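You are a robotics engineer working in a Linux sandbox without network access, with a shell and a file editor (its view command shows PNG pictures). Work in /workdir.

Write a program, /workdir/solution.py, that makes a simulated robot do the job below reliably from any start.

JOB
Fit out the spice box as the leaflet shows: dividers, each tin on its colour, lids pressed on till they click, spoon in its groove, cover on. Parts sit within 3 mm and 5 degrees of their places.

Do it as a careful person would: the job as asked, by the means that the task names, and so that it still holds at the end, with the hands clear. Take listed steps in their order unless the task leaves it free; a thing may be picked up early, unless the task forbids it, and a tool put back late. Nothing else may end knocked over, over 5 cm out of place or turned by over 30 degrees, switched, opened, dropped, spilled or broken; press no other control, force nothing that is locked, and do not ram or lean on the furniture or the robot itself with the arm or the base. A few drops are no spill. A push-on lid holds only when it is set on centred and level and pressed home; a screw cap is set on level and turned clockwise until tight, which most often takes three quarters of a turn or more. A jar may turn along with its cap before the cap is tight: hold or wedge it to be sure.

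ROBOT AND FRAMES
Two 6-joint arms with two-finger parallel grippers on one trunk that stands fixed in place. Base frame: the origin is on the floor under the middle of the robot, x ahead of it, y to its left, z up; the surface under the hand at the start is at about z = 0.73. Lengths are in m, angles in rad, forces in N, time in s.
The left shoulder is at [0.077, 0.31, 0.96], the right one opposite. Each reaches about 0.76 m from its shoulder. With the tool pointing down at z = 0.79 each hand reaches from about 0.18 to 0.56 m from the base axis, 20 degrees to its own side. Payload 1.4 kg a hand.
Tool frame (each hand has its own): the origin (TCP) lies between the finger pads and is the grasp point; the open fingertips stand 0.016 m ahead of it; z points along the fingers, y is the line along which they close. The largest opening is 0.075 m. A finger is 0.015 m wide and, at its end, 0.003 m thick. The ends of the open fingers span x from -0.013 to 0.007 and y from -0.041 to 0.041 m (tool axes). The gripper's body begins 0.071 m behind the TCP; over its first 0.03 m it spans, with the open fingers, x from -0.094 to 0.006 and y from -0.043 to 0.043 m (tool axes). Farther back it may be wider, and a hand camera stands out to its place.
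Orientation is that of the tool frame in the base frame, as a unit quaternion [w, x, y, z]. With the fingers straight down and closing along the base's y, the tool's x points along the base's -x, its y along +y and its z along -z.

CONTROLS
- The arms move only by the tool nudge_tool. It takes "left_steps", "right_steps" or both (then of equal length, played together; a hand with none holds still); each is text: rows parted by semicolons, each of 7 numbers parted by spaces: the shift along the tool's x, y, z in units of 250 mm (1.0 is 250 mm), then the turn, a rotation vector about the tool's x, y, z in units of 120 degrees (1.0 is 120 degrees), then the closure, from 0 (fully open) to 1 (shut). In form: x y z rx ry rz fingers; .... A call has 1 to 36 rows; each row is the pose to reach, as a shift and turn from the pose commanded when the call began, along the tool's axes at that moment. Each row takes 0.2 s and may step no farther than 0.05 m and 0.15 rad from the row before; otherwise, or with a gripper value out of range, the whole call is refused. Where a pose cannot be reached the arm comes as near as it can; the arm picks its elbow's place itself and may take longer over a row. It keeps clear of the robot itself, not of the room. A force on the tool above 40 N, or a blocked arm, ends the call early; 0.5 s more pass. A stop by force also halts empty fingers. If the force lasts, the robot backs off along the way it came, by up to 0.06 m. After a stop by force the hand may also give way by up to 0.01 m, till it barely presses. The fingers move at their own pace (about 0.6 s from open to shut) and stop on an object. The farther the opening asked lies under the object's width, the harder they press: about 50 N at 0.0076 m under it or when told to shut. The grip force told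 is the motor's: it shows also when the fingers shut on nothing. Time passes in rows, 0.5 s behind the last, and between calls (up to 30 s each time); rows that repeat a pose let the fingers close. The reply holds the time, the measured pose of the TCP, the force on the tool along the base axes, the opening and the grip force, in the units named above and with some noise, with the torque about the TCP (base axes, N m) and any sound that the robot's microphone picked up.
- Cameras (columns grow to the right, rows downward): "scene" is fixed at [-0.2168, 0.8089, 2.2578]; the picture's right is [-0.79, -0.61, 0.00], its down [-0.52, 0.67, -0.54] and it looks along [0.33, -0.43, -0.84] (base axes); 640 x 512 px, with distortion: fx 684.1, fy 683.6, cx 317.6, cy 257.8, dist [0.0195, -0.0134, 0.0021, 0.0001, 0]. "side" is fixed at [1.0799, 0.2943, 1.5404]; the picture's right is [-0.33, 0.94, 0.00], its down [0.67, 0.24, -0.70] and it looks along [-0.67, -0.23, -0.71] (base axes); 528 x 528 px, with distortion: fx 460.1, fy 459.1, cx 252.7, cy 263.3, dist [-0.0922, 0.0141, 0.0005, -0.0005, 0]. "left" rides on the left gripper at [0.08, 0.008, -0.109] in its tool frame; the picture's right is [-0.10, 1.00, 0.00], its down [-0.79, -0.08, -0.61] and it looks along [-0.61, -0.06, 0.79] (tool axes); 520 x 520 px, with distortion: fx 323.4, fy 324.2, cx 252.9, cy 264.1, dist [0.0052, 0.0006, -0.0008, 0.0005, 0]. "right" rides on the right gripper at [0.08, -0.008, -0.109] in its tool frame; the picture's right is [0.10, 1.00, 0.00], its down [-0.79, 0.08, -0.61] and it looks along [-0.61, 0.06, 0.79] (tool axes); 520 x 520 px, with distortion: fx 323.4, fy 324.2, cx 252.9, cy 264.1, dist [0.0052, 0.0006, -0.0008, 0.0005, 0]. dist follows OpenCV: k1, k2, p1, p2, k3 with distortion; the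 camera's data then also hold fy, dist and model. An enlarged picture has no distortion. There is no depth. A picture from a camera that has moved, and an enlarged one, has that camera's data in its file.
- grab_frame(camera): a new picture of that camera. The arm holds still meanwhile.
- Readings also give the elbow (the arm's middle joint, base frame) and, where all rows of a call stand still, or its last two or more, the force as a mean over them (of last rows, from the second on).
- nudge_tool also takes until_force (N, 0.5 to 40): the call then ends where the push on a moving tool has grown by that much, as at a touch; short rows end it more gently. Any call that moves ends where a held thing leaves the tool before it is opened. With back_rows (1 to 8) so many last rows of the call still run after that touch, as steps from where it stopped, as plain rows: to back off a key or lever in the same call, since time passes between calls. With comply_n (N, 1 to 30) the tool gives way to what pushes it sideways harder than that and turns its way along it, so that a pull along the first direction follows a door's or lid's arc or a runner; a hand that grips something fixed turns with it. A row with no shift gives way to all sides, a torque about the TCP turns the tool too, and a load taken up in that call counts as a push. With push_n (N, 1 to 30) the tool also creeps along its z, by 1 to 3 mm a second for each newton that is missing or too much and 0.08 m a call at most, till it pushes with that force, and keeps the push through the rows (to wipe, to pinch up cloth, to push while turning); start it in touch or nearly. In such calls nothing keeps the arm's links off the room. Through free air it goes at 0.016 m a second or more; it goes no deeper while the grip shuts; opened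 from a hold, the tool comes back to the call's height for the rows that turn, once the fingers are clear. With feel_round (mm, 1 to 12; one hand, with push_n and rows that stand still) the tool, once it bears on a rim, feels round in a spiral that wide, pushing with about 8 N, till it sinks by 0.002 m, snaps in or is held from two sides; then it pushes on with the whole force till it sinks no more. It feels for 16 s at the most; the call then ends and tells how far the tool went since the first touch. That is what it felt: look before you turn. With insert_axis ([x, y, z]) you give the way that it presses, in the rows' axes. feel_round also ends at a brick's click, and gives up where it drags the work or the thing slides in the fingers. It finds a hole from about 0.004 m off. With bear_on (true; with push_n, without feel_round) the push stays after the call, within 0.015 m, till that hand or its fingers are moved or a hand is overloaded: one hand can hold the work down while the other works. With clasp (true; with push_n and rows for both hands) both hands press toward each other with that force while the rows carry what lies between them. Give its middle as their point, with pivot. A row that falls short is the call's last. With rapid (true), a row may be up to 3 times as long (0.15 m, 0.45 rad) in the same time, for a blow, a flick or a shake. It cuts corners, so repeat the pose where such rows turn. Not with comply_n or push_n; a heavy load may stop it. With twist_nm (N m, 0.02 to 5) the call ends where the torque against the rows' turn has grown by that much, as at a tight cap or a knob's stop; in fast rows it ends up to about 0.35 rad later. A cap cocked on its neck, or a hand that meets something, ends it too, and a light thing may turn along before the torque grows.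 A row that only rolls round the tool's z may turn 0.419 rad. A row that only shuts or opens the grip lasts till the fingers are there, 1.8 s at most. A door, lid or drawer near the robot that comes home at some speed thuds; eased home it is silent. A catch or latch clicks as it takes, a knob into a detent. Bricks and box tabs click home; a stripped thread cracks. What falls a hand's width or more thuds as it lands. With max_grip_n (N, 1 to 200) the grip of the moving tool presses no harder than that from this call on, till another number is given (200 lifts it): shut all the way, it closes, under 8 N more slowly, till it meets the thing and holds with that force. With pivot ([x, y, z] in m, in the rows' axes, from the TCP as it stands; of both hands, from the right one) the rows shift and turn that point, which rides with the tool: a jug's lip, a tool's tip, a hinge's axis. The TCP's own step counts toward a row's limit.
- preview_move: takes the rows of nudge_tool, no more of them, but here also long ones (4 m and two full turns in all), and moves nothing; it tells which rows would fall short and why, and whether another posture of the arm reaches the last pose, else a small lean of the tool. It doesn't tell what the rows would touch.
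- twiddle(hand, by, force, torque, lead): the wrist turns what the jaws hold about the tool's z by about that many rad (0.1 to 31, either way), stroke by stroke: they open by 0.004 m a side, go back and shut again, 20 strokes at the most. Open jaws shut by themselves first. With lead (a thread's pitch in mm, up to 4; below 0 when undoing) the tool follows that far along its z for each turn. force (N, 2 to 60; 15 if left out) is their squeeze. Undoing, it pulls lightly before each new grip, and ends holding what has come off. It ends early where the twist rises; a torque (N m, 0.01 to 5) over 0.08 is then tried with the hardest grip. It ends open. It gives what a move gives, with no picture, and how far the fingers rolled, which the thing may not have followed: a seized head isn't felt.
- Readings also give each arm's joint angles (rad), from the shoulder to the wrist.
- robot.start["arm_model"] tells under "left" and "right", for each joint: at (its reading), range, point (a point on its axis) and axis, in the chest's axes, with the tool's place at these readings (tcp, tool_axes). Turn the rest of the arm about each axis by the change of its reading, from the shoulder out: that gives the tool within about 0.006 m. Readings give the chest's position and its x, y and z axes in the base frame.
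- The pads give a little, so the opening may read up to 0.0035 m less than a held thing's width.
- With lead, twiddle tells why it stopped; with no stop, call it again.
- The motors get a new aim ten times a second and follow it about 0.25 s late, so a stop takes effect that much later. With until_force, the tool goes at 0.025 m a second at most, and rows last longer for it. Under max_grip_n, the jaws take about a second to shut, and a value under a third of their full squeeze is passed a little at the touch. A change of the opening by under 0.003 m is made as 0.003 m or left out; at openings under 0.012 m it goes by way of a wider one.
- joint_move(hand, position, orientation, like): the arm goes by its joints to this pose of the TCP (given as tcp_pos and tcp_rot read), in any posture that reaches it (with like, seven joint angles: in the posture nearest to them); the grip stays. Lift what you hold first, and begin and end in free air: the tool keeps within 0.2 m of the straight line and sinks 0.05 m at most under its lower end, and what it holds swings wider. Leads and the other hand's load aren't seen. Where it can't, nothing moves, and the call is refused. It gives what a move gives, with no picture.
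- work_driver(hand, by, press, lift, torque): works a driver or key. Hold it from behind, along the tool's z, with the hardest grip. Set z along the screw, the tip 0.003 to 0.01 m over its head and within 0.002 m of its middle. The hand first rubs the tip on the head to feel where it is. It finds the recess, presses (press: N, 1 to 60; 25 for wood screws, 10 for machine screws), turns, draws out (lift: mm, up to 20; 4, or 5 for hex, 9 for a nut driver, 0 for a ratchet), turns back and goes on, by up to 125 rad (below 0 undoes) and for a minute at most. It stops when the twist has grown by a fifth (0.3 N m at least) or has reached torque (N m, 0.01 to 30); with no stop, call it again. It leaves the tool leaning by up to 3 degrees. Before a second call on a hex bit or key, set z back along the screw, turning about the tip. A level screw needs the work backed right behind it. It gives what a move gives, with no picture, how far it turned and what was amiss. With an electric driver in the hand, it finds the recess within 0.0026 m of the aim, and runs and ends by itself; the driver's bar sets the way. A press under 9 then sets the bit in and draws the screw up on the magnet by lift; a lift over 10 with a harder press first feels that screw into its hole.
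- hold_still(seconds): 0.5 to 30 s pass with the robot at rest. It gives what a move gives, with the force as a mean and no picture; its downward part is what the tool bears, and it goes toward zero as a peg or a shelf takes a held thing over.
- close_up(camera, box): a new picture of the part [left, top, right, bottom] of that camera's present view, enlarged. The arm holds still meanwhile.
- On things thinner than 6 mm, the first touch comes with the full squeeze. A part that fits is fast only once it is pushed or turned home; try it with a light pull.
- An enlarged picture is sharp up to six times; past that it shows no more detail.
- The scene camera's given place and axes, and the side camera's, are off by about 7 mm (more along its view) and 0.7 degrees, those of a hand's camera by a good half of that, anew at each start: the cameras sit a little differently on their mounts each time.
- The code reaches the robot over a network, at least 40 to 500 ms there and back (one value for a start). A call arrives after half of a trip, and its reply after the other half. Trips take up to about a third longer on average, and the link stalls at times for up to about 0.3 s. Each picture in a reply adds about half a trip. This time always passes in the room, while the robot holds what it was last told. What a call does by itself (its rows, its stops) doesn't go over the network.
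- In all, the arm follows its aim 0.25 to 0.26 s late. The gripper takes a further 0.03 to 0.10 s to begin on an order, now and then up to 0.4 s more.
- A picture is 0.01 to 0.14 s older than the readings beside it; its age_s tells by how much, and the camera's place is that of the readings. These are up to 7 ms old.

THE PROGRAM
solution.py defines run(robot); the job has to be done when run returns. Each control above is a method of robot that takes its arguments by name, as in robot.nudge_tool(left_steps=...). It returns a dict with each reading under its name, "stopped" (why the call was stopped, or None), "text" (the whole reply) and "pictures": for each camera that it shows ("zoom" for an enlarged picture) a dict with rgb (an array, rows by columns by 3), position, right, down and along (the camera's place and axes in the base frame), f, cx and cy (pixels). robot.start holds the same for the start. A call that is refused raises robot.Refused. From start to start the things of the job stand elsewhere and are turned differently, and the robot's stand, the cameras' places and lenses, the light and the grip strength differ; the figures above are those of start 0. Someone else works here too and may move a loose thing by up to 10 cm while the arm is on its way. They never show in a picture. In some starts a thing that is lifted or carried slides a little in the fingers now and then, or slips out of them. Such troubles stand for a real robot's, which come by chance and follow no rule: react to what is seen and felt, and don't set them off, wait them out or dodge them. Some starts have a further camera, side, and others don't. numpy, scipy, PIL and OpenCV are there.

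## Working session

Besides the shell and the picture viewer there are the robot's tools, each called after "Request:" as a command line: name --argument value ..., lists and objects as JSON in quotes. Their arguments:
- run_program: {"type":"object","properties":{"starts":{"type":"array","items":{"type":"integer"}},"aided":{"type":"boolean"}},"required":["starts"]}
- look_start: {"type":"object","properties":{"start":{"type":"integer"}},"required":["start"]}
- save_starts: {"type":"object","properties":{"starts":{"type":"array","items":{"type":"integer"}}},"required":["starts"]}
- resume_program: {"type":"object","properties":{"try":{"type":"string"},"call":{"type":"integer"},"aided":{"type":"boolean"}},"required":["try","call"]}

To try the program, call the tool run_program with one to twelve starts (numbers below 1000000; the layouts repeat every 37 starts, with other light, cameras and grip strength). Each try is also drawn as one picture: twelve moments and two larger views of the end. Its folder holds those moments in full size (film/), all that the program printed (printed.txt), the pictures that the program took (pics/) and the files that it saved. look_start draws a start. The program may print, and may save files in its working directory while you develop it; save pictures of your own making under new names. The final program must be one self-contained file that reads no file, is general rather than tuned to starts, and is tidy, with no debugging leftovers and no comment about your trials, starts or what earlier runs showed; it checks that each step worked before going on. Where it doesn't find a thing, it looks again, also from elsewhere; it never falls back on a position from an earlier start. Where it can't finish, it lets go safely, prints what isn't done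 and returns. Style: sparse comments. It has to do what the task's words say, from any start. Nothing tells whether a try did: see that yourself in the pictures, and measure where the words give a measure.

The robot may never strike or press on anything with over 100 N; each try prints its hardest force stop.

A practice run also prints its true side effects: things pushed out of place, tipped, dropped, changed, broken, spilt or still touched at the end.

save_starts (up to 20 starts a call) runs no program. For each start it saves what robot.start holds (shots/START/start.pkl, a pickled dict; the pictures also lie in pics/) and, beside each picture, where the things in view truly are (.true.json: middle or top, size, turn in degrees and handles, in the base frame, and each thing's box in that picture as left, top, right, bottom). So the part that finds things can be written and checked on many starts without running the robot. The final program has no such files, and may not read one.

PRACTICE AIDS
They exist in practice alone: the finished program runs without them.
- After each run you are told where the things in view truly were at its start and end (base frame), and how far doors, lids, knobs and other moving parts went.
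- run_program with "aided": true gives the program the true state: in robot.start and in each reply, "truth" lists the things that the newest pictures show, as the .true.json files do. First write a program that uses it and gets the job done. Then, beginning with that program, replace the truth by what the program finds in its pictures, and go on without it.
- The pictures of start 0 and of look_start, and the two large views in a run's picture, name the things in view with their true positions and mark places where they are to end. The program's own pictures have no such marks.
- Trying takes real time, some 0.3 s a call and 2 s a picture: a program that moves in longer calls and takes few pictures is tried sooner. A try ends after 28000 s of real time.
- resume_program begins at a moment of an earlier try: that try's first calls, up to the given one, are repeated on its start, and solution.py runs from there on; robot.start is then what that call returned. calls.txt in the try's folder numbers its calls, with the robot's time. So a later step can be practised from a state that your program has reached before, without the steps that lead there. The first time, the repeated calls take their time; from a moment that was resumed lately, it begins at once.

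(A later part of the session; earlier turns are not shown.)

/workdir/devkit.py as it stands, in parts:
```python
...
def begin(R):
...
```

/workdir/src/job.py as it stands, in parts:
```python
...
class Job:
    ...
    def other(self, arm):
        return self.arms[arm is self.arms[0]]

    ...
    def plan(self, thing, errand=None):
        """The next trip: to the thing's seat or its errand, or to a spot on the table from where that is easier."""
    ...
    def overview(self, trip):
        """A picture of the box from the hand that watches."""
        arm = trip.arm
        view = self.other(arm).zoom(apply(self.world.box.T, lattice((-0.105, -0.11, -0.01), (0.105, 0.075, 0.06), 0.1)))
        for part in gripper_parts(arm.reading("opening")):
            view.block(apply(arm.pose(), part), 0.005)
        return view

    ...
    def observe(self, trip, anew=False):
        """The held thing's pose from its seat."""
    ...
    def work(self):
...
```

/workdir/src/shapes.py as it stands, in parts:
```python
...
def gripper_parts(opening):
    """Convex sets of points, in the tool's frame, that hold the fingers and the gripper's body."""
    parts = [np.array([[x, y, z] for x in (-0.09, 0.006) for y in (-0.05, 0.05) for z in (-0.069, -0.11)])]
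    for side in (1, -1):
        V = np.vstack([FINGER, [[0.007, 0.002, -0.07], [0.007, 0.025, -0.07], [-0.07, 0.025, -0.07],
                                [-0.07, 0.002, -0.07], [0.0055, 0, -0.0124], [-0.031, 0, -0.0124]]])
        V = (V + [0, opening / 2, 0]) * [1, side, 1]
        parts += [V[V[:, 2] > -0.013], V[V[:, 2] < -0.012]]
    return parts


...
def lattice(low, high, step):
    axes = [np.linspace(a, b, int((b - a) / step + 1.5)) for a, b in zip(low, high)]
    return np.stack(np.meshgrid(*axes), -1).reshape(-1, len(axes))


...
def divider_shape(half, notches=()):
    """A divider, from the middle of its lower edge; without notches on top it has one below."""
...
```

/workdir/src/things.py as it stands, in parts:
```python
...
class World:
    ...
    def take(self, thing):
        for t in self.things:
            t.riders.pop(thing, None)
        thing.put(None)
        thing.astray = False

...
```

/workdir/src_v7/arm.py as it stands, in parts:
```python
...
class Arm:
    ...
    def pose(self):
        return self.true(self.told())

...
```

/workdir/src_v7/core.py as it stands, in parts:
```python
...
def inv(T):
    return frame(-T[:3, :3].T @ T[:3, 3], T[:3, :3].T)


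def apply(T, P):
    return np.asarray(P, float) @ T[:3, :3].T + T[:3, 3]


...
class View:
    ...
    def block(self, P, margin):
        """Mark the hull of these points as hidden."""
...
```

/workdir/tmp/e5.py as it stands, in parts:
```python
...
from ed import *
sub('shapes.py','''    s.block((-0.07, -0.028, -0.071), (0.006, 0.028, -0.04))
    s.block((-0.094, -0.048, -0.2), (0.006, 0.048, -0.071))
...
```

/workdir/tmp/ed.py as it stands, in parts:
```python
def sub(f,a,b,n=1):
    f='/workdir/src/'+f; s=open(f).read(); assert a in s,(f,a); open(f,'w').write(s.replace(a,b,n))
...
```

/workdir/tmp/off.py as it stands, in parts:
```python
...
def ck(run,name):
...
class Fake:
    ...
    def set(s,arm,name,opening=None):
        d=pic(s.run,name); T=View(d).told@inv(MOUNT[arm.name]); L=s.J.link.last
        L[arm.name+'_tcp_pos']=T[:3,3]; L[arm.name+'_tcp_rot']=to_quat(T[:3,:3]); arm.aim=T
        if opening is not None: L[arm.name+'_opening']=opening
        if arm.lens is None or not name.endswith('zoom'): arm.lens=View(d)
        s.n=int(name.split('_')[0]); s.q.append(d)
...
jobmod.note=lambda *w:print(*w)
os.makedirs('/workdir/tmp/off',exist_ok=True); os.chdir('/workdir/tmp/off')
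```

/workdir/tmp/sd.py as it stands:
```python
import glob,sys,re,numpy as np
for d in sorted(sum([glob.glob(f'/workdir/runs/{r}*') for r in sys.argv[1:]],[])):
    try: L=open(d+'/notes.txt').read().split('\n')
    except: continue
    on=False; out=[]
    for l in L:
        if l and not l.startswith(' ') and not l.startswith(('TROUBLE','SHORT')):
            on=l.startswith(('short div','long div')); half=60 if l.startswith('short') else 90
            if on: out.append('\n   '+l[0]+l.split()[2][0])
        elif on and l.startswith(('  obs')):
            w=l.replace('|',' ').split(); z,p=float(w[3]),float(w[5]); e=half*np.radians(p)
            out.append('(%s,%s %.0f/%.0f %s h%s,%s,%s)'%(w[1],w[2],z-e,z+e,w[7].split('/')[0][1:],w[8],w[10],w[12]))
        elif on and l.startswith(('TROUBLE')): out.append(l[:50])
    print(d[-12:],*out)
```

```bash
cd /workdir && cat > tmp/e6.py <<'E'
import sys; sys.path.insert(0,'/workdir/tmp')
from ed import *
sub('shapes.py','for x in (-0.09, 0.006) for y in (-0.05, 0.05) for z in (-0.069, -0.11)','for x in (-0.094, 0.006) for y in (-0.045, 0.045) for z in (-0.069, -0.11)')
sub('shapes.py','''[0.007, 0.025, -0.07], [-0.07, 0.025, -0.07],
                                [-0.07, 0.002, -0.07], [0.0055''','''[0.007, 0.025, -0.07], [-0.08, 0.025, -0.06],
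                                [-0.08, 0.002, -0.06], [0.0055''')
sub('job.py','view.block(apply(arm.pose(), part), 0.005)','view.block(apply(arm.pose(), part), 0.004)')
E
python3 tmp/e6.py; grep -n "def block" -A14 src/core.py; cat > tmp/o6.py <<'E'
from off import *
J=ck('051_start112','d0'); F=Fake(J,'050_start112'); w=J.world; w.dividers[1].shape=divider_shape(.06)
d=w.dividers[1]; trip=J.plan(d); trip.held=inv(trip.grasp.T); w.take(d); trip.arm.holding=.001
for a in J.arms: a.skew=np.eye(4)
ims=[]
for k,(a,z) in enumerate(((101,102),(104,105),(108,109),(115,116))):
    F.set(trip.arm,f'{a}_left',.004); F.set(J.other(trip.arm),f'{z}_zoom',.075); J.observe(trip,k==0)
    own,far=trip.views
    im=np.ascontiguousarray((255*(far.img[:,:,::-1]/255)**.6).astype(np.uint8)); im[far.blocked>0,2]=160; ims.append(im)
cv2.imwrite('/workdir/tmp/t.png',np.vstack([np.hstack(ims[:2]),np.hstack(ims[2:])]))
E
./py tmp/o6.py | cut -c1-100
```

```text
134:    def block(self, P, margin):
135-        """Mark the hull of these points as hidden."""
136-        P = apply(inv(self.T), P)
137-        P = P[P[:, 2] > 0.03 * np.hypot(P[:, 0], P[:, 1])]
138-        if len(P):
139-            hull = cv2.convexHull((P[:, :2] / P[:, 2:] * self.f + self.c).astype(np.int32))
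140-            cv2.fillConvexPoly(self.blocked, hull, 1)
141-            cv2.polylines(self.blocked, [hull], True, 1, int(self.f[0] * margin))
142-
143-    def sample(self, uv, img=None):
144-        img = self.img if img is None else img
145-        uv = np.asarray(uv, np.float32)
146-        n = uv.size // 2
147-        grid = np.zeros((max(1, -(-n // 1024)) * 1024, 2), np.float32)
148-        grid[:n] = uv.reshape(-1, 2)
  obs 1.5 -0.5 52.2 0.1 -0.8 0.3 | 0.75/143 -0.4 -0.1 2.0 0.1 -0.4 -0.0 | 0.90/654 1.2 -0.1 0.4 -0.1
  obs 2.7 -0.0 32.7 0.2 -0.3 -0.3 | 0.61/107 -0.4 -0.1 2.0 0.1 -0.5 -0.1 | 0.81/542 -0.0 0.1 -0.0 -0
  obs 1.7 5.7 28.2 1.5 0.5 0.1 | 0.76/99 -0.0 0.2 1.7 0.1 -2.1 -0.2 | 0.80/522 -0.3 0.0 -0.1 -0.0 0.
  obs 1.0 -0.4 22.9 1.3 -3.2 -0.5 | 0.68/94 0.4 0.3 1.2 0.1 -4.8 -0.3 | 0.78/487 -0.2 0.3 -0.1 0.0 -
```

View /workdir/tmp/t.png

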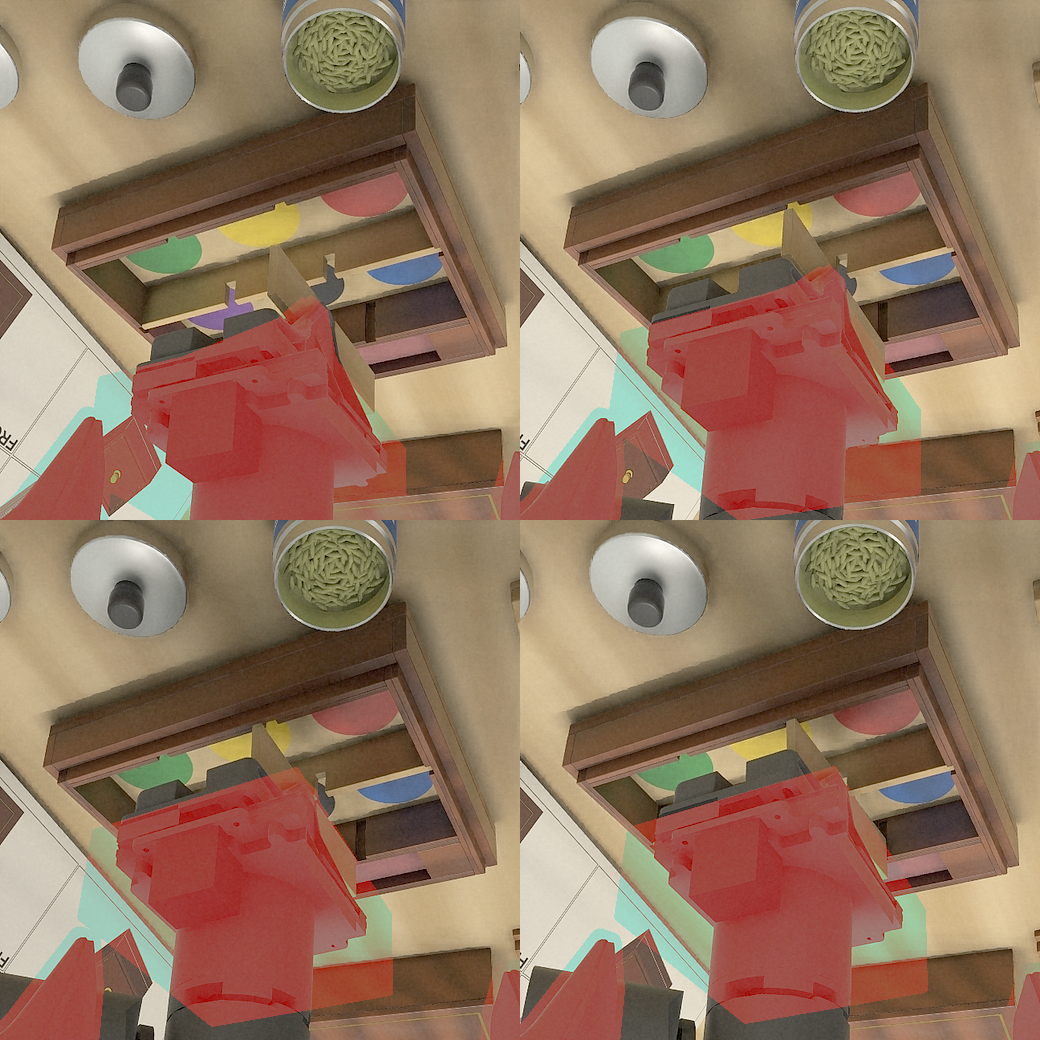

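```bash
cd /workdir && cat > tmp/e7.py <<'E'
import sys; sys.path.insert(0,'/workdir/tmp')
from ed import *
sub('shapes.py','''    parts = [np.array([[x, y, z] for x in (-0.094, 0.006) for y in (-0.045, 0.045) for z in (-0.069, -0.11)])]
''','''    parts = [lattice((-0.094, -0.045, -0.11), (0.006, 0.045, -0.069), 0.04),
             lattice((-0.09, -0.04, -0.07), (-0.065, 0.04, -0.052), 0.02)]
''')
sub('shapes.py','''[0.007, 0.025, -0.07], [-0.08, 0.025, -0.06],
                                [-0.08, 0.002, -0.06], [0.0055''','''[0.007, 0.025, -0.07], [-0.07, 0.025, -0.07],
                                [-0.07, 0.002, -0.07], [0.0055''')
sub('job.py','view.block(apply(arm.pose(), part), 0.004)','view.block(apply(arm.pose(), part), 0.005)')
E
python3 tmp/e7.py;  ./py tmp/o6.py | cut -c1-100; grep -n "gripper_parts" src/*.py
```

```text
  obs 1.6 -0.5 52.2 0.1 -0.8 0.3 | 0.76/136 -0.4 -0.1 2.0 0.1 -0.4 -0.0 | 0.90/654 1.2 -0.1 0.4 -0.1
  obs 2.7 -0.1 32.7 0.2 -0.3 -0.3 | 0.67/98 -0.3 -0.2 2.0 0.1 -0.5 -0.1 | 0.81/526 -0.0 0.1 0.0 -0.0
  obs 1.7 5.7 28.2 1.5 0.3 0.0 | 0.78/79 0.0 0.1 1.7 0.1 -2.2 -0.3 | 0.84/509 -0.3 0.0 -0.1 -0.0 -0.
  obs 1.4 -0.4 22.8 1.3 -4.2 -0.5 | 0.72/78 0.8 0.2 1.2 0.1 -5.9 -0.3 | 0.79/455 -0.2 0.3 -0.1 -0.0 
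src/arm.py:284:        for part in gripper_parts(view.opening):
src/job.py:471:        for part in gripper_parts(arm.reading("opening")):
src/shapes.py:22:def gripper_parts(opening):
```

View /workdir/tmp/t.png

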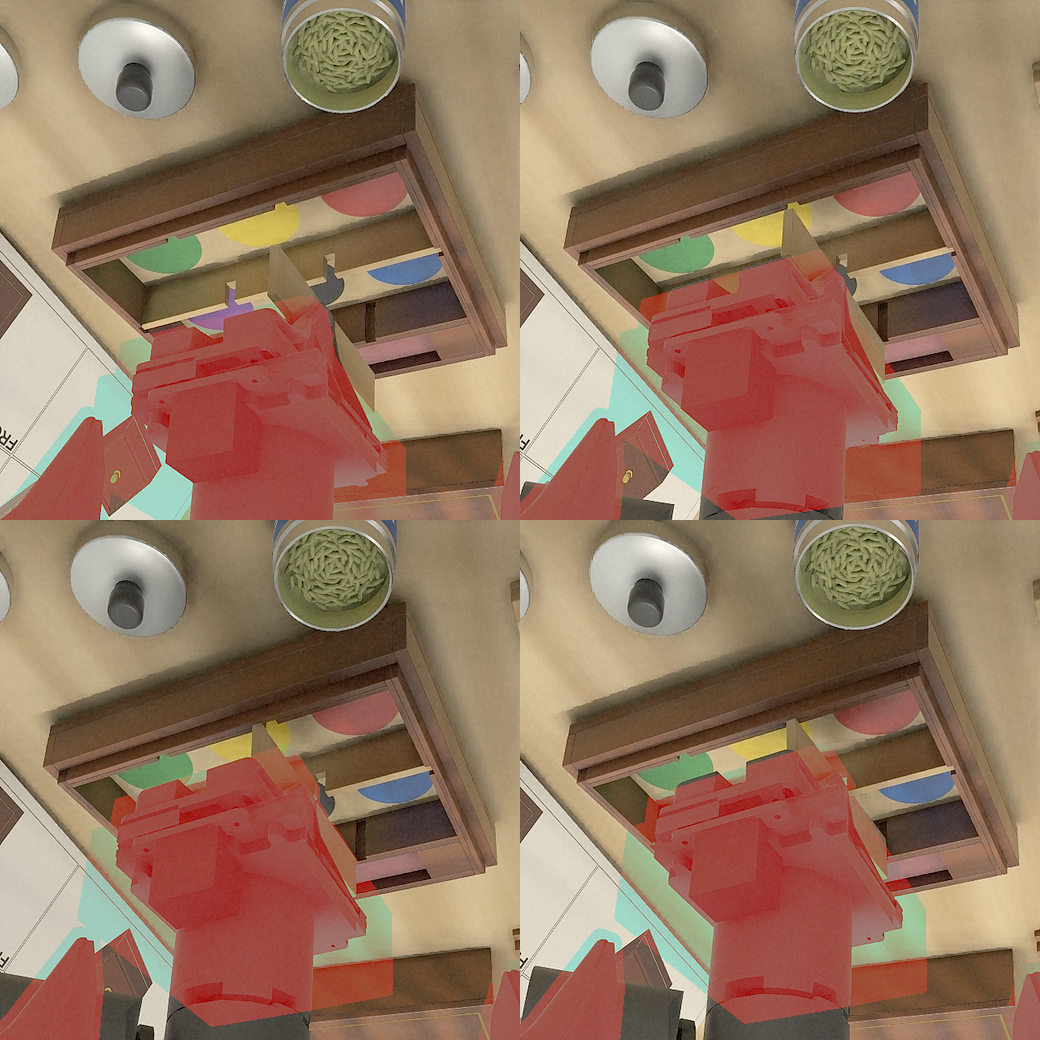

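```bash
cd /workdir && cat > tmp/x_div.py <<'E'
import sys; sys.path.insert(0,'/workdir')
from devkit import *
from job import *
class Enough(Exception): pass
@harness
def run(R):
    J=begin(R); a=Job.after
    def after(s,t):
        a(s,t)
        if s.world.tins[0].done: raise Enough
    Job.after=after
    try: J.work()
    except Trouble as t: print('STOPPED',t)
    except Enough: pass
E
cp tmp/x_div.py solution.py
```

```text
(no output)
```

Request:
run_program --starts '[1000,1011,1012,1030,1031,1035,1020,1037]'

```text
start 1000: the program ran to its end; ended at 374 s after 183 calls; force stops 0; side effects: none; picture: runs/054_start1000/film.png
truly, at the start (base frame, m): spice box middle [0.448, 0.074, 0.749], turned -177.0 degrees; long divider middle [0.336, 0.344, 0.749], turned -87.0 degrees; short divider middle [0.302, 0.342, 0.749], turned -87.0 degrees; short divider middle [0.268, 0.34, 0.749], turned -87.0 degrees; cardamom tin middle [0.376, -0.207, 0.751], turned -11.0 degrees; ginger tin middle [0.472, -0.19, 0.751], turned 28.0 degrees; cinnamon tin middle [0.281, -0.232, 0.751], turned -40.0 degrees; cloves tin middle [0.364, -0.342, 0.751], turned -94.0 degrees; pepper tin middle [0.29, -0.15, 0.751], turned -70.0 degrees; fennel tin middle [0.368, -0.069, 0.751], turned -44.0 degrees; steel spice spoon middle [0.293, 0.036, 0.744], turned -90.0 degrees; spice box cover middle [0.465, 0.409, 0.768], turned -92.0 degrees; tin lid middle [0.462, -0.07, 0.742], turned -87.0 degrees; tin lid middle [0.266, -0.371, 0.742], turned -5.0 degrees; tin lid middle [0.457, -0.362, 0.742], turned -34.0 degrees; tin lid middle [0.534, -0.099, 0.742], turned -85.0 degrees
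truly, at the end (base frame, m): spice box middle [0.448, 0.074, 0.749], turned -177.0 degrees; long divider middle [0.449, 0.056, 0.753], turned -177.0 degrees; short divider middle [0.419, 0.054, 0.753], turned 93.0 degrees; short divider middle [0.479, 0.057, 0.753], turned 93.0 degrees; cardamom tin middle [0.376, -0.207, 0.751], turned -11.0 degrees; ginger tin middle [0.472, -0.19, 0.751], turned 28.0 degrees; cinnamon tin middle [0.39, 0.023, 0.761], turned -52.0 degrees; cloves tin middle [0.364, -0.342, 0.751], turned -94.0 degrees; pepper tin middle [0.29, -0.15, 0.751], turned -70.0 degrees; fennel tin middle [0.368, -0.069, 0.751], turned -44.0 degrees; steel spice spoon middle [0.293, 0.036, 0.744], turned -90.0 degrees; spice box cover middle [0.465, 0.409, 0.768], turned -92.0 degrees; tin lid middle [0.462, -0.07, 0.742], turned -87.0 degrees; tin lid middle [0.266, -0.371, 0.742], turned -5.0 degrees; tin lid middle [0.457, -0.362, 0.742], turned -34.0 degrees; tin lid middle [0.534, -0.099, 0.742], turned -85.0 degrees
S@41 d0@74 d1@111 d2@152 t3@183

start 1011: the program ran to its end; ended at 354 s after 167 calls; force stops 0; side effects: none; picture: runs/054_start1011/film.png
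truly, at the start (base frame, m): spice box middle [0.423, 0.184, 0.749], turned -173.0 degrees; long divider middle [0.32, 0.418, 0.749], turned -99.0 degrees; short divider middle [0.286, 0.423, 0.749], turned -99.0 degrees; short divider middle [0.252, 0.428, 0.749], turned -99.0 degrees; cardamom tin middle [0.29, -0.125, 0.751], turned -85.0 degrees; ginger tin middle [0.312, 0.032, 0.751], turned 149.0 degrees; cinnamon tin middle [0.213, -0.226, 0.751], turned 172.0 degrees; cloves tin middle [0.309, -0.205, 0.751], turned 27.0 degrees; pepper tin middle [0.477, -0.04, 0.751], turned -110.0 degrees; fennel tin middle [0.363, -0.343, 0.751], turned 114.0 degrees; steel spice spoon middle [0.204, 0.093, 0.733], turned -72.0 degrees; spice box cover middle [0.482, 0.477, 0.768], turned -8.0 degrees; tin lid middle [0.312, -0.053, 0.742], turned -88.0 degrees; tin lid middle [0.43, -0.122, 0.742], turned -102.0 degrees; tin lid middle [0.471, -0.237, 0.742], turned 115.0 degrees; tin lid middle [0.563, -0.142, 0.742], turned -73.0 degrees
truly, at the end (base frame, m): spice box middle [0.423, 0.184, 0.749], turned -172.0 degrees; long divider middle [0.425, 0.166, 0.753], turned -172.0 degrees; short divider middle [0.396, 0.162, 0.753], turned 98.0 degrees; short divider middle [0.455, 0.17, 0.753], turned 98.0 degrees; cardamom tin middle [0.29, -0.125, 0.751], turned -85.0 degrees; ginger tin middle [0.312, 0.032, 0.751], turned 149.0 degrees; cinnamon tin middle [0.37, 0.129, 0.761], turned -46.0 degrees; cloves tin middle [0.309, -0.205, 0.751], turned 27.0 degrees; pepper tin middle [0.477, -0.04, 0.751], turned -110.0 degrees; fennel tin middle [0.363, -0.343, 0.751], turned 114.0 degrees; steel spice spoon middle [0.204, 0.093, 0.733], turned -72.0 degrees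; spice box cover middle [0.482, 0.477, 0.768], turned -8.0 degrees; tin lid middle [0.312, -0.053, 0.742], turned -88.0 degrees; tin lid middle [0.43, -0.122, 0.742], turned -102.0 degrees; tin lid middle [0.471, -0.237, 0.742], turned 115.0 degrees; tin lid middle [0.563, -0.142, 0.742], turned -73.0 degrees
S@41 d0@80 d1@110 d2@138 t3@167

start 1012: the program ran to its end; ended at 290 s after 159 calls; force stops 0; side effects: none; picture: runs/054_start1012/film.png
truly, at the start (base frame, m): spice box middle [0.491, 0.13, 0.749], turned 160.0 degrees; long divider middle [0.373, 0.416, 0.749], turned -79.0 degrees; short divider middle [0.34, 0.409, 0.749], turned -79.0 degrees; short divider middle [0.307, 0.402, 0.749], turned -79.0 degrees; cardamom tin middle [0.626, -0.052, 0.751], turned 149.0 degrees; ginger tin middle [0.322, 0.032, 0.751], turned -10.0 degrees; cinnamon tin middle [0.42, -0.123, 0.751], turned 116.0 degrees; cloves tin middle [0.466, -0.28, 0.751], turned 3.0 degrees; pepper tin middle [0.329, -0.061, 0.751], turned -143.0 degrees; fennel tin middle [0.421, -0.036, 0.751], turned -45.0 degrees; steel spice spoon middle [0.322, 0.247, 0.739], turned 110.0 degrees; spice box cover middle [0.527, 0.379, 0.768], turned 0.0 degrees; tin lid middle [0.512, -0.036, 0.742], turned 2.0 degrees; tin lid middle [0.661, -0.288, 0.742], turned -150.0 degrees; tin lid middle [0.479, -0.203, 0.742], turned -96.0 degrees; tin lid middle [0.761, -0.068, 0.742], turned 150.0 degrees
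truly, at the end (base frame, m): spice box middle [0.491, 0.13, 0.749], turned 160.0 degrees; long divider middle [0.485, 0.113, 0.753], turned 160.0 degrees; short divider middle [0.457, 0.123, 0.753], turned -110.0 degrees; short divider middle [0.513, 0.102, 0.753], turned -110.0 degrees; cardamom tin middle [0.626, -0.052, 0.751], turned 149.0 degrees; ginger tin middle [0.322, 0.032, 0.751], turned -10.0 degrees; cinnamon tin middle [0.419, 0.104, 0.761], turned 97.0 degrees; cloves tin middle [0.466, -0.28, 0.751], turned 3.0 degrees; pepper tin middle [0.329, -0.061, 0.751], turned -143.0 degrees; fennel tin middle [0.421, -0.036, 0.751], turned -45.0 degrees; steel spice spoon middle [0.322, 0.247, 0.739], turned 110.0 degrees; spice box cover middle [0.527, 0.379, 0.768], turned 0.0 degrees; tin lid middle [0.512, -0.036, 0.742], turned 2.0 degrees; tin lid middle [0.661, -0.288, 0.742], turned -150.0 degrees; tin lid middle [0.479, -0.203, 0.742], turned -96.0 degrees; tin lid middle [0.761, -0.068, 0.742], turned 150.0 degrees
S@41 d0@71 d1@101 d2@130 t3@159

start 1030: the program ran to its end; ended at 343 s after 173 calls; force stops 0; side effects: none; picture: runs/054_start1030/film.png
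truly, at the start (base frame, m): spice box middle [0.419, 0.202, 0.749], turned -177.0 degrees; long divider middle [0.274, 0.39, 0.749], turned -80.0 degrees; short divider middle [0.24, 0.385, 0.749], turned -80.0 degrees; short divider middle [0.207, 0.379, 0.749], turned -80.0 degrees; cardamom tin middle [0.424, -0.318, 0.751], turned 91.0 degrees; ginger tin middle [0.295, 0.041, 0.751], turned 112.0 degrees; cinnamon tin middle [0.367, -0.251, 0.751], turned -98.0 degrees; cloves tin middle [0.624, -0.221, 0.751], turned 178.0 degrees; pepper tin middle [0.274, -0.041, 0.751], turned -50.0 degrees; fennel tin middle [0.211, -0.144, 0.751], turned 164.0 degrees; steel spice spoon middle [0.266, 0.167, 0.733], turned -85.0 degrees; spice box cover middle [0.425, 0.443, 0.768], turned 84.0 degrees; tin lid middle [0.52, -0.221, 0.742], turned -69.0 degrees; tin lid middle [0.403, -0.016, 0.742], turned -132.0 degrees; tin lid middle [0.29, -0.136, 0.742], turned -120.0 degrees; tin lid middle [0.484, 0.018, 0.742], turned -101.0 degrees
truly, at the end (base frame, m): spice box middle [0.419, 0.202, 0.749], turned -177.0 degrees; long divider middle [0.42, 0.184, 0.753], turned -177.0 degrees; short divider middle [0.39, 0.182, 0.753], turned 93.0 degrees; short divider middle [0.449, 0.185, 0.753], turned 93.0 degrees; cardamom tin middle [0.424, -0.318, 0.751], turned 91.0 degrees; ginger tin middle [0.295, 0.041, 0.751], turned 112.0 degrees; cinnamon tin middle [0.361, 0.152, 0.761], turned -66.0 degrees; cloves tin middle [0.624, -0.221, 0.751], turned 178.0 degrees; pepper tin middle [0.274, -0.041, 0.751], turned -50.0 degrees; fennel tin middle [0.211, -0.144, 0.751], turned 164.0 degrees; steel spice spoon middle [0.266, 0.167, 0.733], turned -85.0 degrees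; spice box cover middle [0.425, 0.443, 0.768], turned 84.0 degrees; tin lid middle [0.52, -0.221, 0.742], turned -69.0 degrees; tin lid middle [0.403, -0.016, 0.742], turned -132.0 degrees; tin lid middle [0.29, -0.136, 0.742], turned -120.0 degrees; tin lid middle [0.484, 0.018, 0.742], turned -101.0 degrees
S@41 d0@70 d1@98 d2@137 t3@173

start 1031: the program ran to its end; ended at 293 s after 163 calls; force stops 0; side effects: none; picture: runs/054_start1031/film.png
truly, at the start (base frame, m): spice box middle [0.508, 0.171, 0.749], turned 4.0 degrees; long divider middle [0.37, 0.404, 0.749], turned -92.0 degrees; short divider middle [0.336, 0.404, 0.749], turned -92.0 degrees; short divider middle [0.302, 0.405, 0.749], turned -92.0 degrees; cardamom tin middle [0.388, -0.111, 0.751], turned 45.0 degrees; ginger tin middle [0.416, -0.006, 0.751], turned -42.0 degrees; cinnamon tin middle [0.295, -0.051, 0.751], turned 93.0 degrees; cloves tin middle [0.422, -0.304, 0.751], turned -139.0 degrees; pepper tin middle [0.518, -0.048, 0.751], turned -84.0 degrees; fennel tin middle [0.329, 0.043, 0.751], turned -77.0 degrees; steel spice spoon middle [0.338, 0.247, 0.744], turned -138.0 degrees; spice box cover middle [0.534, 0.446, 0.768], turned 94.0 degrees; tin lid middle [0.529, -0.293, 0.742], turned -28.0 degrees; tin lid middle [0.725, -0.214, 0.742], turned 64.0 degrees; tin lid middle [0.338, -0.226, 0.742], turned -45.0 degrees; tin lid middle [0.595, -0.042, 0.742], turned -100.0 degrees
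truly, at the end (base frame, m): spice box middle [0.508, 0.171, 0.749], turned 4.0 degrees; long divider middle [0.507, 0.189, 0.753], turned -176.0 degrees; short divider middle [0.537, 0.191, 0.753], turned -86.0 degrees; short divider middle [0.477, 0.186, 0.753], turned -86.0 degrees; cardamom tin middle [0.388, -0.111, 0.751], turned 45.0 degrees; ginger tin middle [0.416, -0.006, 0.751], turned -42.0 degrees; cinnamon tin middle [0.563, 0.223, 0.761], turned 113.0 degrees; cloves tin middle [0.422, -0.304, 0.751], turned -139.0 degrees; pepper tin middle [0.518, -0.048, 0.751], turned -84.0 degrees; fennel tin middle [0.329, 0.043, 0.751], turned -77.0 degrees; steel spice spoon middle [0.338, 0.247, 0.744], turned -138.0 degrees; spice box cover middle [0.534, 0.446, 0.768], turned 94.0 degrees; tin lid middle [0.529, -0.293, 0.742], turned -28.0 degrees; tin lid middle [0.725, -0.214, 0.742], turned 64.0 degrees; tin lid middle [0.338, -0.226, 0.742], turned -45.0 degrees; tin lid middle [0.595, -0.042, 0.742], turned -100.0 degrees
S@41 d0@71 d1@100 d2@130 t3@163

start 1035: the program ran to its end; ended at 429 s after 185 calls; force stops 0; side effects: none; picture: runs/054_start1035/film.png
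truly, at the start (base frame, m): spice box middle [0.516, 0.166, 0.749], turned -4.0 degrees; long divider middle [0.387, 0.418, 0.749], turned -66.0 degrees; short divider middle [0.356, 0.404, 0.749], turned -66.0 degrees; short divider middle [0.325, 0.391, 0.749], turned -66.0 degrees; cardamom tin middle [0.333, 0.037, 0.751], turned 170.0 degrees; ginger tin middle [0.509, -0.164, 0.751], turned 177.0 degrees; cinnamon tin middle [0.384, -0.178, 0.751], turned 129.0 degrees; cloves tin middle [0.582, -0.133, 0.751], turned -75.0 degrees; pepper tin middle [0.469, -0.326, 0.751], turned -147.0 degrees; fennel tin middle [0.327, -0.089, 0.751], turned 5.0 degrees; steel spice spoon middle [0.383, 0.225, 0.733], turned -88.0 degrees; spice box cover middle [0.543, 0.439, 0.768], turned -90.0 degrees; tin lid middle [0.508, 0.016, 0.742], turned -125.0 degrees; tin lid middle [0.299, -0.172, 0.742], turned 34.0 degrees; tin lid middle [0.414, -0.086, 0.742], turned 28.0 degrees; tin lid middle [0.683, -0.228, 0.742], turned -96.0 degrees
truly, at the end (base frame, m): spice box middle [0.491, 0.176, 0.749], turned 1.0 degrees; long divider middle [0.49, 0.194, 0.753], turned 1.0 degrees; short divider middle [0.52, 0.195, 0.753], turned 91.0 degrees; short divider middle [0.46, 0.194, 0.753], turned -89.0 degrees; cardamom tin middle [0.333, 0.037, 0.751], turned 170.0 degrees; ginger tin middle [0.509, -0.164, 0.751], turned 177.0 degrees; cinnamon tin middle [0.55, 0.225, 0.761], turned 160.0 degrees; cloves tin middle [0.582, -0.133, 0.751], turned -75.0 degrees; pepper tin middle [0.469, -0.326, 0.751], turned -147.0 degrees; fennel tin middle [0.327, -0.089, 0.751], turned 5.0 degrees; steel spice spoon middle [0.381, 0.225, 0.733], turned -91.0 degrees; spice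 box cover middle [0.543, 0.439, 0.768], turned -90.0 degrees; tin lid middle [0.508, 0.016, 0.742], turned -125.0 degrees; tin lid middle [0.299, -0.172, 0.742], turned 34.0 degrees; tin lid middle [0.414, -0.086, 0.742], turned 28.0 degrees; tin lid middle [0.683, -0.228, 0.742], turned -96.0 degrees
S@41 d0@85 d1@111 d2@141 t3@185

start 1020: the program ran to its end; ended at 384 s after 156 calls; force stops 0; side effects: none; picture: runs/054_start1020/film.png
truly, at the start (base frame, m): spice box middle [0.387, 0.134, 0.749], turned -147.0 degrees; long divider middle [0.296, 0.368, 0.749], turned -71.0 degrees; short divider middle [0.264, 0.357, 0.749], turned -71.0 degrees; short divider middle [0.232, 0.345, 0.749], turned -71.0 degrees; cardamom tin middle [0.576, -0.128, 0.751], turned 27.0 degrees; ginger tin middle [0.289, -0.287, 0.751], turned -28.0 degrees; cinnamon tin middle [0.21, -0.099, 0.751], turned -126.0 degrees; cloves tin middle [0.469, -0.275, 0.751], turned -110.0 degrees; pepper tin middle [0.368, -0.335, 0.751], turned -112.0 degrees; fennel tin middle [0.197, 0.03, 0.751], turned -59.0 degrees; steel spice spoon middle [0.213, 0.185, 0.744], turned -92.0 degrees; spice box cover middle [0.463, 0.481, 0.768], turned -13.0 degrees; tin lid middle [0.31, -0.088, 0.742], turned -92.0 degrees; tin lid middle [0.41, -0.192, 0.742], turned -168.0 degrees; tin lid middle [0.207, -0.32, 0.742], turned 179.0 degrees; tin lid middle [0.392, -0.085, 0.742], turned 172.0 degrees
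truly, at the end (base frame, m): spice box middle [0.387, 0.134, 0.749], turned -147.0 degrees; long divider middle [0.397, 0.119, 0.753], turned 33.0 degrees; short divider middle [0.372, 0.103, 0.753], turned -57.0 degrees; short divider middle [0.422, 0.135, 0.753], turned -57.0 degrees; cardamom tin middle [0.576, -0.128, 0.751], turned 27.0 degrees; ginger tin middle [0.289, -0.287, 0.751], turned -28.0 degrees; cinnamon tin middle [0.364, 0.061, 0.761], turned -93.0 degrees; cloves tin middle [0.469, -0.275, 0.751], turned -110.0 degrees; pepper tin middle [0.368, -0.335, 0.751], turned -112.0 degrees; fennel tin middle [0.197, 0.03, 0.751], turned -59.0 degrees; steel spice spoon middle [0.213, 0.185, 0.744], turned -92.0 degrees; spice box cover middle [0.463, 0.481, 0.768], turned -13.0 degrees; tin lid middle [0.31, -0.088, 0.742], turned -92.0 degrees; tin lid middle [0.41, -0.192, 0.742], turned -168.0 degrees; tin lid middle [0.207, -0.32, 0.742], turned 179.0 degrees; tin lid middle [0.392, -0.085, 0.742], turned 172.0 degrees
S@41 d0@68 d1@100 d2@126 t3@156

start 1037: the program ran to its end; ended at 340 s after 165 calls; force stops 0; side effects: none; picture: runs/054_start1037/film.png
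truly, at the start (base frame, m): spice box middle [0.448, 0.074, 0.749], turned -177.0 degrees; long divider middle [0.336, 0.344, 0.749], turned -87.0 degrees; short divider middle [0.302, 0.342, 0.749], turned -87.0 degrees; short divider middle [0.268, 0.34, 0.749], turned -87.0 degrees; cardamom tin middle [0.376, -0.207, 0.751], turned -11.0 degrees; ginger tin middle [0.472, -0.19, 0.751], turned 28.0 degrees; cinnamon tin middle [0.281, -0.232, 0.751], turned -40.0 degrees; cloves tin middle [0.364, -0.342, 0.751], turned -94.0 degrees; pepper tin middle [0.29, -0.15, 0.751], turned -70.0 degrees; fennel tin middle [0.368, -0.069, 0.751], turned -44.0 degrees; steel spice spoon middle [0.293, 0.036, 0.744], turned -90.0 degrees; spice box cover middle [0.465, 0.409, 0.768], turned -92.0 degrees; tin lid middle [0.462, -0.07, 0.742], turned -87.0 degrees; tin lid middle [0.266, -0.371, 0.742], turned -5.0 degrees; tin lid middle [0.457, -0.362, 0.742], turned -34.0 degrees; tin lid middle [0.534, -0.099, 0.742], turned -85.0 degrees
truly, at the end (base frame, m): spice box middle [0.448, 0.074, 0.749], turned -177.0 degrees; long divider middle [0.449, 0.056, 0.753], turned -177.0 degrees; short divider middle [0.419, 0.054, 0.753], turned 93.0 degrees; short divider middle [0.479, 0.058, 0.753], turned 93.0 degrees; cardamom tin middle [0.376, -0.207, 0.751], turned -11.0 degrees; ginger tin middle [0.472, -0.19, 0.751], turned 28.0 degrees; cinnamon tin middle [0.391, 0.023, 0.761], turned -52.0 degrees; cloves tin middle [0.364, -0.342, 0.751], turned -94.0 degrees; pepper tin middle [0.29, -0.15, 0.751], turned -70.0 degrees; fennel tin middle [0.368, -0.069, 0.751], turned -44.0 degrees; steel spice spoon middle [0.293, 0.036, 0.744], turned -90.0 degrees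; spice box cover middle [0.465, 0.409, 0.768], turned -92.0 degrees; tin lid middle [0.462, -0.07, 0.742], turned -87.0 degrees; tin lid middle [0.266, -0.371, 0.742], turned -5.0 degrees; tin lid middle [0.457, -0.362, 0.742], turned -34.0 degrees; tin lid middle [0.534, -0.099, 0.742], turned -85.0 degrees
S@41 d0@77 d1@105 d2@140 t3@165
```

```bash
cd /workdir && ls && ./py tmp/sd.py 054 | head -60; grep -h TROUBLE runs/054*/notes.txt | head -30
```

```text
__pycache__
aims.py
build.py
ck
ck_old
dev0.py
dev1.py
devkit.py
drops.py
dry.py
dv.py
final.py
lg.py
off.py
pics
pipeline.py
py
runs
shots
solution.py
src
src_v1
src_v2
src_v3
src_v4
src_v5
src_v6
src_v7
start0
tmp
54_start1000 
   ll (-1.9,-0.6 54/53 .74 h-2.9,3.1,-0.0) (3.7,-3.1 32/32 .78 h-2.7,3.2,-0.0) (3.0,0.4 28/15 .81 h-2.1,4.1,-3.7) (3.4,0.9 28/12 .75 h-1.4,4.6,-6.9) (-0.2,0.3 21/12 .81 h-1.4,4.8,-8.0) (0.3,-0.2 5/4 .79 h-1.2,4.9,-8.0) (0.2,-0.2 0/0 .82 h-1.2,5.1,-8.5) 
   sl (-1.5,1.5 53/52 .83 h-1.5,1.8,-0.3) (2.3,0.4 31/31 .79 h-1.5,2.0,-0.4) (2.7,1.5 28/24 .78 h-1.2,1.4,-2.1) (2.6,1.1 28/22 .82 h-0.9,1.1,-3.3) (2.0,0.9 28/18 .79 h-0.3,0.2,-6.4) (-0.1,-0.4 19/15 .85 h0.0,-0.1,-6.5) (0.3,-0.0 5/4 .90 h-0.2,0.3,-6.3) (0.3,0.0 -0/1 .96 h-0.2,0.3,-6.4) 
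   sl (-4.2,0.3 47/47 .80 h-2.6,3.4,-0.7) (2.9,0.3 32/31 .85 h-2.5,3.4,-0.8) (3.7,-0.2 28/27 .85 h-2.6,3.6,-0.7) (3.3,1.3 28/25 .88 h-2.6,3.6,-0.8) (3.0,1.2 28/23 .88 h-2.6,3.5,-0.8) (2.1,0.7 28/22 .88 h-2.6,3.5,-0.9) (-0.3,0.1 21/16 .91 h-2.6,3.6,-0.8) (0.2,0.1 6/6 .92 h-2.7,3.5,-0.8) (0.4,0.3 -0/1 .99 h-2.5,3.5,-0.7)
54_start1011 
   ll (-0.9,-1.1 53/53 .68 h0.0,1.7,-0.1) (0.6,-2.1 33/33 .73 h0.0,1.9,-0.0) (-3.4,0.2 23/29 .77 h-0.1,1.8,0.9) (-3.3,0.6 16/29 .74 h-0.5,1.4,2.6) (-3.2,0.0 16/29 .76 h-0.8,1.1,3.9) (-0.3,0.2 14/26 .73 h-1.1,0.9,5.4) (0.1,-0.0 17/25 .77 h-1.0,1.0,5.3) (-0.4,0.1 7/8 .83 h-1.3,1.1,5.2) (-0.4,0.2 0/0 .89 h-1.1,1.0,5.0) 
   sl (2.6,-0.3 51/49 .81 h1.4,0.4,-0.9) (2.7,2.1 33/32 .74 h1.4,-0.1,-1.0) (-0.2,0.1 23/23 .77 h1.4,0.2,-1.0) (0.1,0.1 13/13 .85 h1.3,0.2,-0.9) (0.4,0.3 1/1 .96 h1.3,0.3,-1.1) (0.3,0.2 0/-0 .96 h1.3,0.3,-1.0) 
   sl (1.6,-1.4 52/50 .86 h0.5,-0.6,-0.7) (1.2,1.6 34/34 .80 h0.4,-0.6,-0.5) (-0.4,-0.3 21/21 .81 h0.5,-0.4,-0.7) (0.1,-0.0 11/12 .83 h0.2,-0.6,-0.1) (0.1,-0.4 1/0 .94 h0.2,-0.5,-0.3)
54_start1012 
   ll (-0.5,-0.4 54/54 .88 h-0.2,1.4,0.0) (1.4,0.6 34/35 .85 h0.0,1.4,-0.0) (-0.5,0.4 21/23 .89 h-0.3,1.4,0.5) (-0.5,-0.1 12/13 .91 h-0.3,1.5,0.5) (-0.5,-0.4 2/2 .92 h-0.3,1.5,0.5) (0.5,-0.4 -0/-0 .92 h-0.2,1.4,0.5) 
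   sl (-2.4,-0.8 53/53 .78 h-1.0,1.4,-0.1) (0.4,-1.6 33/32 .90 h-0.8,0.9,-0.4) (-0.8,0.3 23/23 .88 h-0.8,1.1,-0.3) (-0.7,0.3 13/13 .92 h-0.7,1.1,-0.3) (-0.5,-0.3 2/2 .95 h-0.8,1.1,-0.3) (-0.5,-0.3 -0/0 .93 h-0.9,1.2,-0.1) 
   sl (0.3,-0.2 54/52 .97 h0.6,0.3,-0.4) (1.1,-2.1 34/34 .92 h0.6,0.4,-0.5) (-0.2,0.2 22/21 .96 h0.6,0.4,-0.5) (-0.3,0.5 12/12 .96 h0.6,0.4,-0.5) (-0.3,0.3 1/-0 .95 h0.7,0.3,-0.9)
54_start1020 
   ll (0.3,3.7 51/51 .79 h0.6,0.7,-0.1) (0.1,-1.9 32/33 .76 h0.4,0.9,0.1) (-0.1,0.5 22/22 .79 h0.4,1.0,0.0) (0.2,0.1 11/11 .82 h0.4,1.1,-0.1) (0.3,0.2 0/0 .82 h0.4,1.1,-0.1) 
   sl (2.0,0.8 54/54 .80 h0.6,0.8,-0.3) (0.4,0.4 32/32 .87 h0.6,1.1,-0.4) (-1.0,1.8 28/28 .91 h0.6,1.1,-0.7) (0.6,1.2 28/27 .87 h0.7,1.0,-1.0) (0.0,-0.2 23/19 .82 h1.2,0.5,-3.3) (0.2,0.1 10/9 .90 h0.9,0.5,-2.9) (-0.5,0.3 -0/0 .97 h0.9,0.4,-3.1) 
   sl (3.1,-1.0 51/51 .84 h0.4,0.4,-0.2) (-0.6,1.5 32/33 .86 h0.4,0.5,-0.3) (-0.3,0.5 22/23 .86 h0.4,0.5,-0.2) (-0.1,-0.1 11/12 .90 h0.3,0.4,0.0) (0.0,0.2 -0/0 .97 h0.3,0.4,-0.1)
54_start1030 
   ll (-1.5,1.4 54/52 .83 h-0.4,0.2,0.4) (1.4,-1.1 34/34 .79 h-0.3,0.3,0.4) (-0.6,0.4 22/22 .83 h-0.5,0.4,0.4) (0.3,-0.3 11/11 .87 h-0.5,0.4,0.4) (-0.3,-0.5 1/0 .87 h-0.6,0.4,0.5) 
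   sl (0.9,1.2 52/52 .85 h1.6,2.0,-0.0) (2.8,0.8 33/33 .87 h1.4,1.8,0.4) (-1.1,0.1 22/21 .86 h1.4,1.8,0.4) (-0.1,0.1 11/11 .85 h1.3,1.8,0.3) (0.0,-0.3 1/1 .88 h1.4,1.8,0.2) 
   sl (-1.6,1.0 50/52 .88 h0.5,0.0,-0.4) (-1.3,-2.0 32/32 .91 h0.5,0.0,-0.2) (-3.7,0.1 23/28 .92 h0.1,0.4,1.2) (-2.2,0.4 21/28 .92 h-0.0,0.6,1.8) (-1.8,-0.3 22/28 .93 h-0.1,0.8,2.1) (1.2,-0.4 20/24 .93 h-0.1,0.8,2.1) (0.2,-1.0 11/12 .92 h-0.1,0.8,2.1) (0.3,-0.1 0/-0 .98 h-0.2,0.9,2.1)
54_start1031 
   ll (-1.6,-1.0 52/52 .80 h0.9,1.5,0.1) (-0.1,-2.7 34/34 .82 h1.2,1.4,-0.0) (0.4,-0.3 24/23 .84 h0.9,1.5,-0.1) (0.3,-0.1 12/12 .90 h0.8,1.6,-0.2) (-0.3,-0.6 1/1 .92 h0.8,1.7,-0.1) (-0.3,-0.5 -0/-0 .91 h0.8,1.7,-0.2) 
   sl (-2.6,2.7 54/54 .86 h0.5,0.7,-0.6) (-0.6,0.4 33/33 .80 h0.3,0.9,-0.3) (0.5,-0.5 23/23 .88 h0.5,0.7,-0.6) (-0.1,-0.1 13/13 .83 h0.4,0.7,-0.5) (-0.1,-0.0 3/3 .87 h0.4,0.7,-0.5) (-0.3,-0.0 -0/0 .88 h0.4,0.8,-0.5) 
   sl (0.2,2.0 51/49 .86 h1.2,0.5,-0.7) (-0.9,0.0 34/35 .88 h1.1,0.7,-0.7) (0.2,0.2 23/24 .91 h1.1,0.7,-0.4) (0.5,0.2 13/14 .89 h1.0,0.7,-0.3) (-0.4,-0.3 3/3 .92 h1.0,0.9,-0.4) (-0.5,0.1 -0/0 .93 h1.0,0.9,-0.3)
54_start1035 
   ll (-0.6,-0.7 52/53 .84 h1.1,0.6,0.2) (0.9,0.4 34/34 .75 h1.0,0.5,0.2) (-0.5,0.5 22/22 .86 h1.0,0.6,0.2) (-0.7,0.5 11/11 .89 h1.0,0.6,0.2) (-0.5,0.4 0/-0 .90 h0.9,0.7,0.2) 
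   sl (1.2,-0.4 53/53 .91 h-0.4,0.6,0.5) (-0.2,-1.0 33/33 .87 h-0.4,0.7,0.5) (-0.2,0.4 22/22 .85 h-0.5,0.7,0.5) (-0.1,-0.5 11/11 .83 h-0.5,0.7,0.4) (0.1,0.1 1/1 .85 h-0.6,0.7,0.3) 
   sl (0.4,-0.8 50/51 .83 h0.8,-0.6,-0.1) (-1.1,1.4 33/32 .86 h0.9,-0.3,-0.4) (-1.8,-0.0 23/28 .89 h0.6,0.1,0.7) (-0.1,-0.5 18/21 .88 h0.6,0.0,0.7) (-0.1,-0.1 8/9 .91 h0.6,-0.0,0.7) (-0.2,0.0 -0/0 .91 h0.6,0.1,0.7)
54_start1037 
   ll (0.5,1.9 52/52 .73 h0.3,0.8,-0.1) (0.9,-2.3 34/34 .79 h0.3,1.0,-0.1) (-3.1,2.0 22/28 .75 h-0.2,1.0,1.0) (-3.2,2.2 17/28 .73 h-0.6,0.7,2.5) (-0.5,-0.2 13/27 .78 h-0.8,0.3,4.8) (0.0,-0.1 18/23 .80 h-1.2,0.3,4.9) (-0.9,0.3 7/8 .85 h-1.4,0.5,4.8) (-0.5,-0.1 0/-0 .89 h-1.2,0.5,4.6) 
   sl (-0.0,-2.1 53/52 .85 h0.2,1.0,-0.4) (0.1,0.5 34/34 .86 h0.2,1.1,-0.5) (-0.4,-0.0 20/20 .84 h0.1,1.1,-0.4) (-0.7,-0.5 9/10 .84 h-0.2,1.0,-0.5) (-0.7,-0.2 -0/0 .92 h-0.2,1.0,-0.4) 
   sl (-3.0,2.0 56/52 .89 h-0.7,0.0,-2.6) (2.3,-0.0 35/34 .86 h-0.7,0.0,-2.6) (-2.7,1.3 22/28 .84 h-1.3,0.7,-0.6) (-0.6,0.4 19/27 .86 h-1.9,1.7,2.2) (0.2,0.6 21/23 .88 h-1.9,1.7,2.2) (-0.1,0.5 8/8 .92 h-1.9,1.8,2.2) (0.1,0.2 -0/0 .98 h-1.8,1.7,2.2)
```

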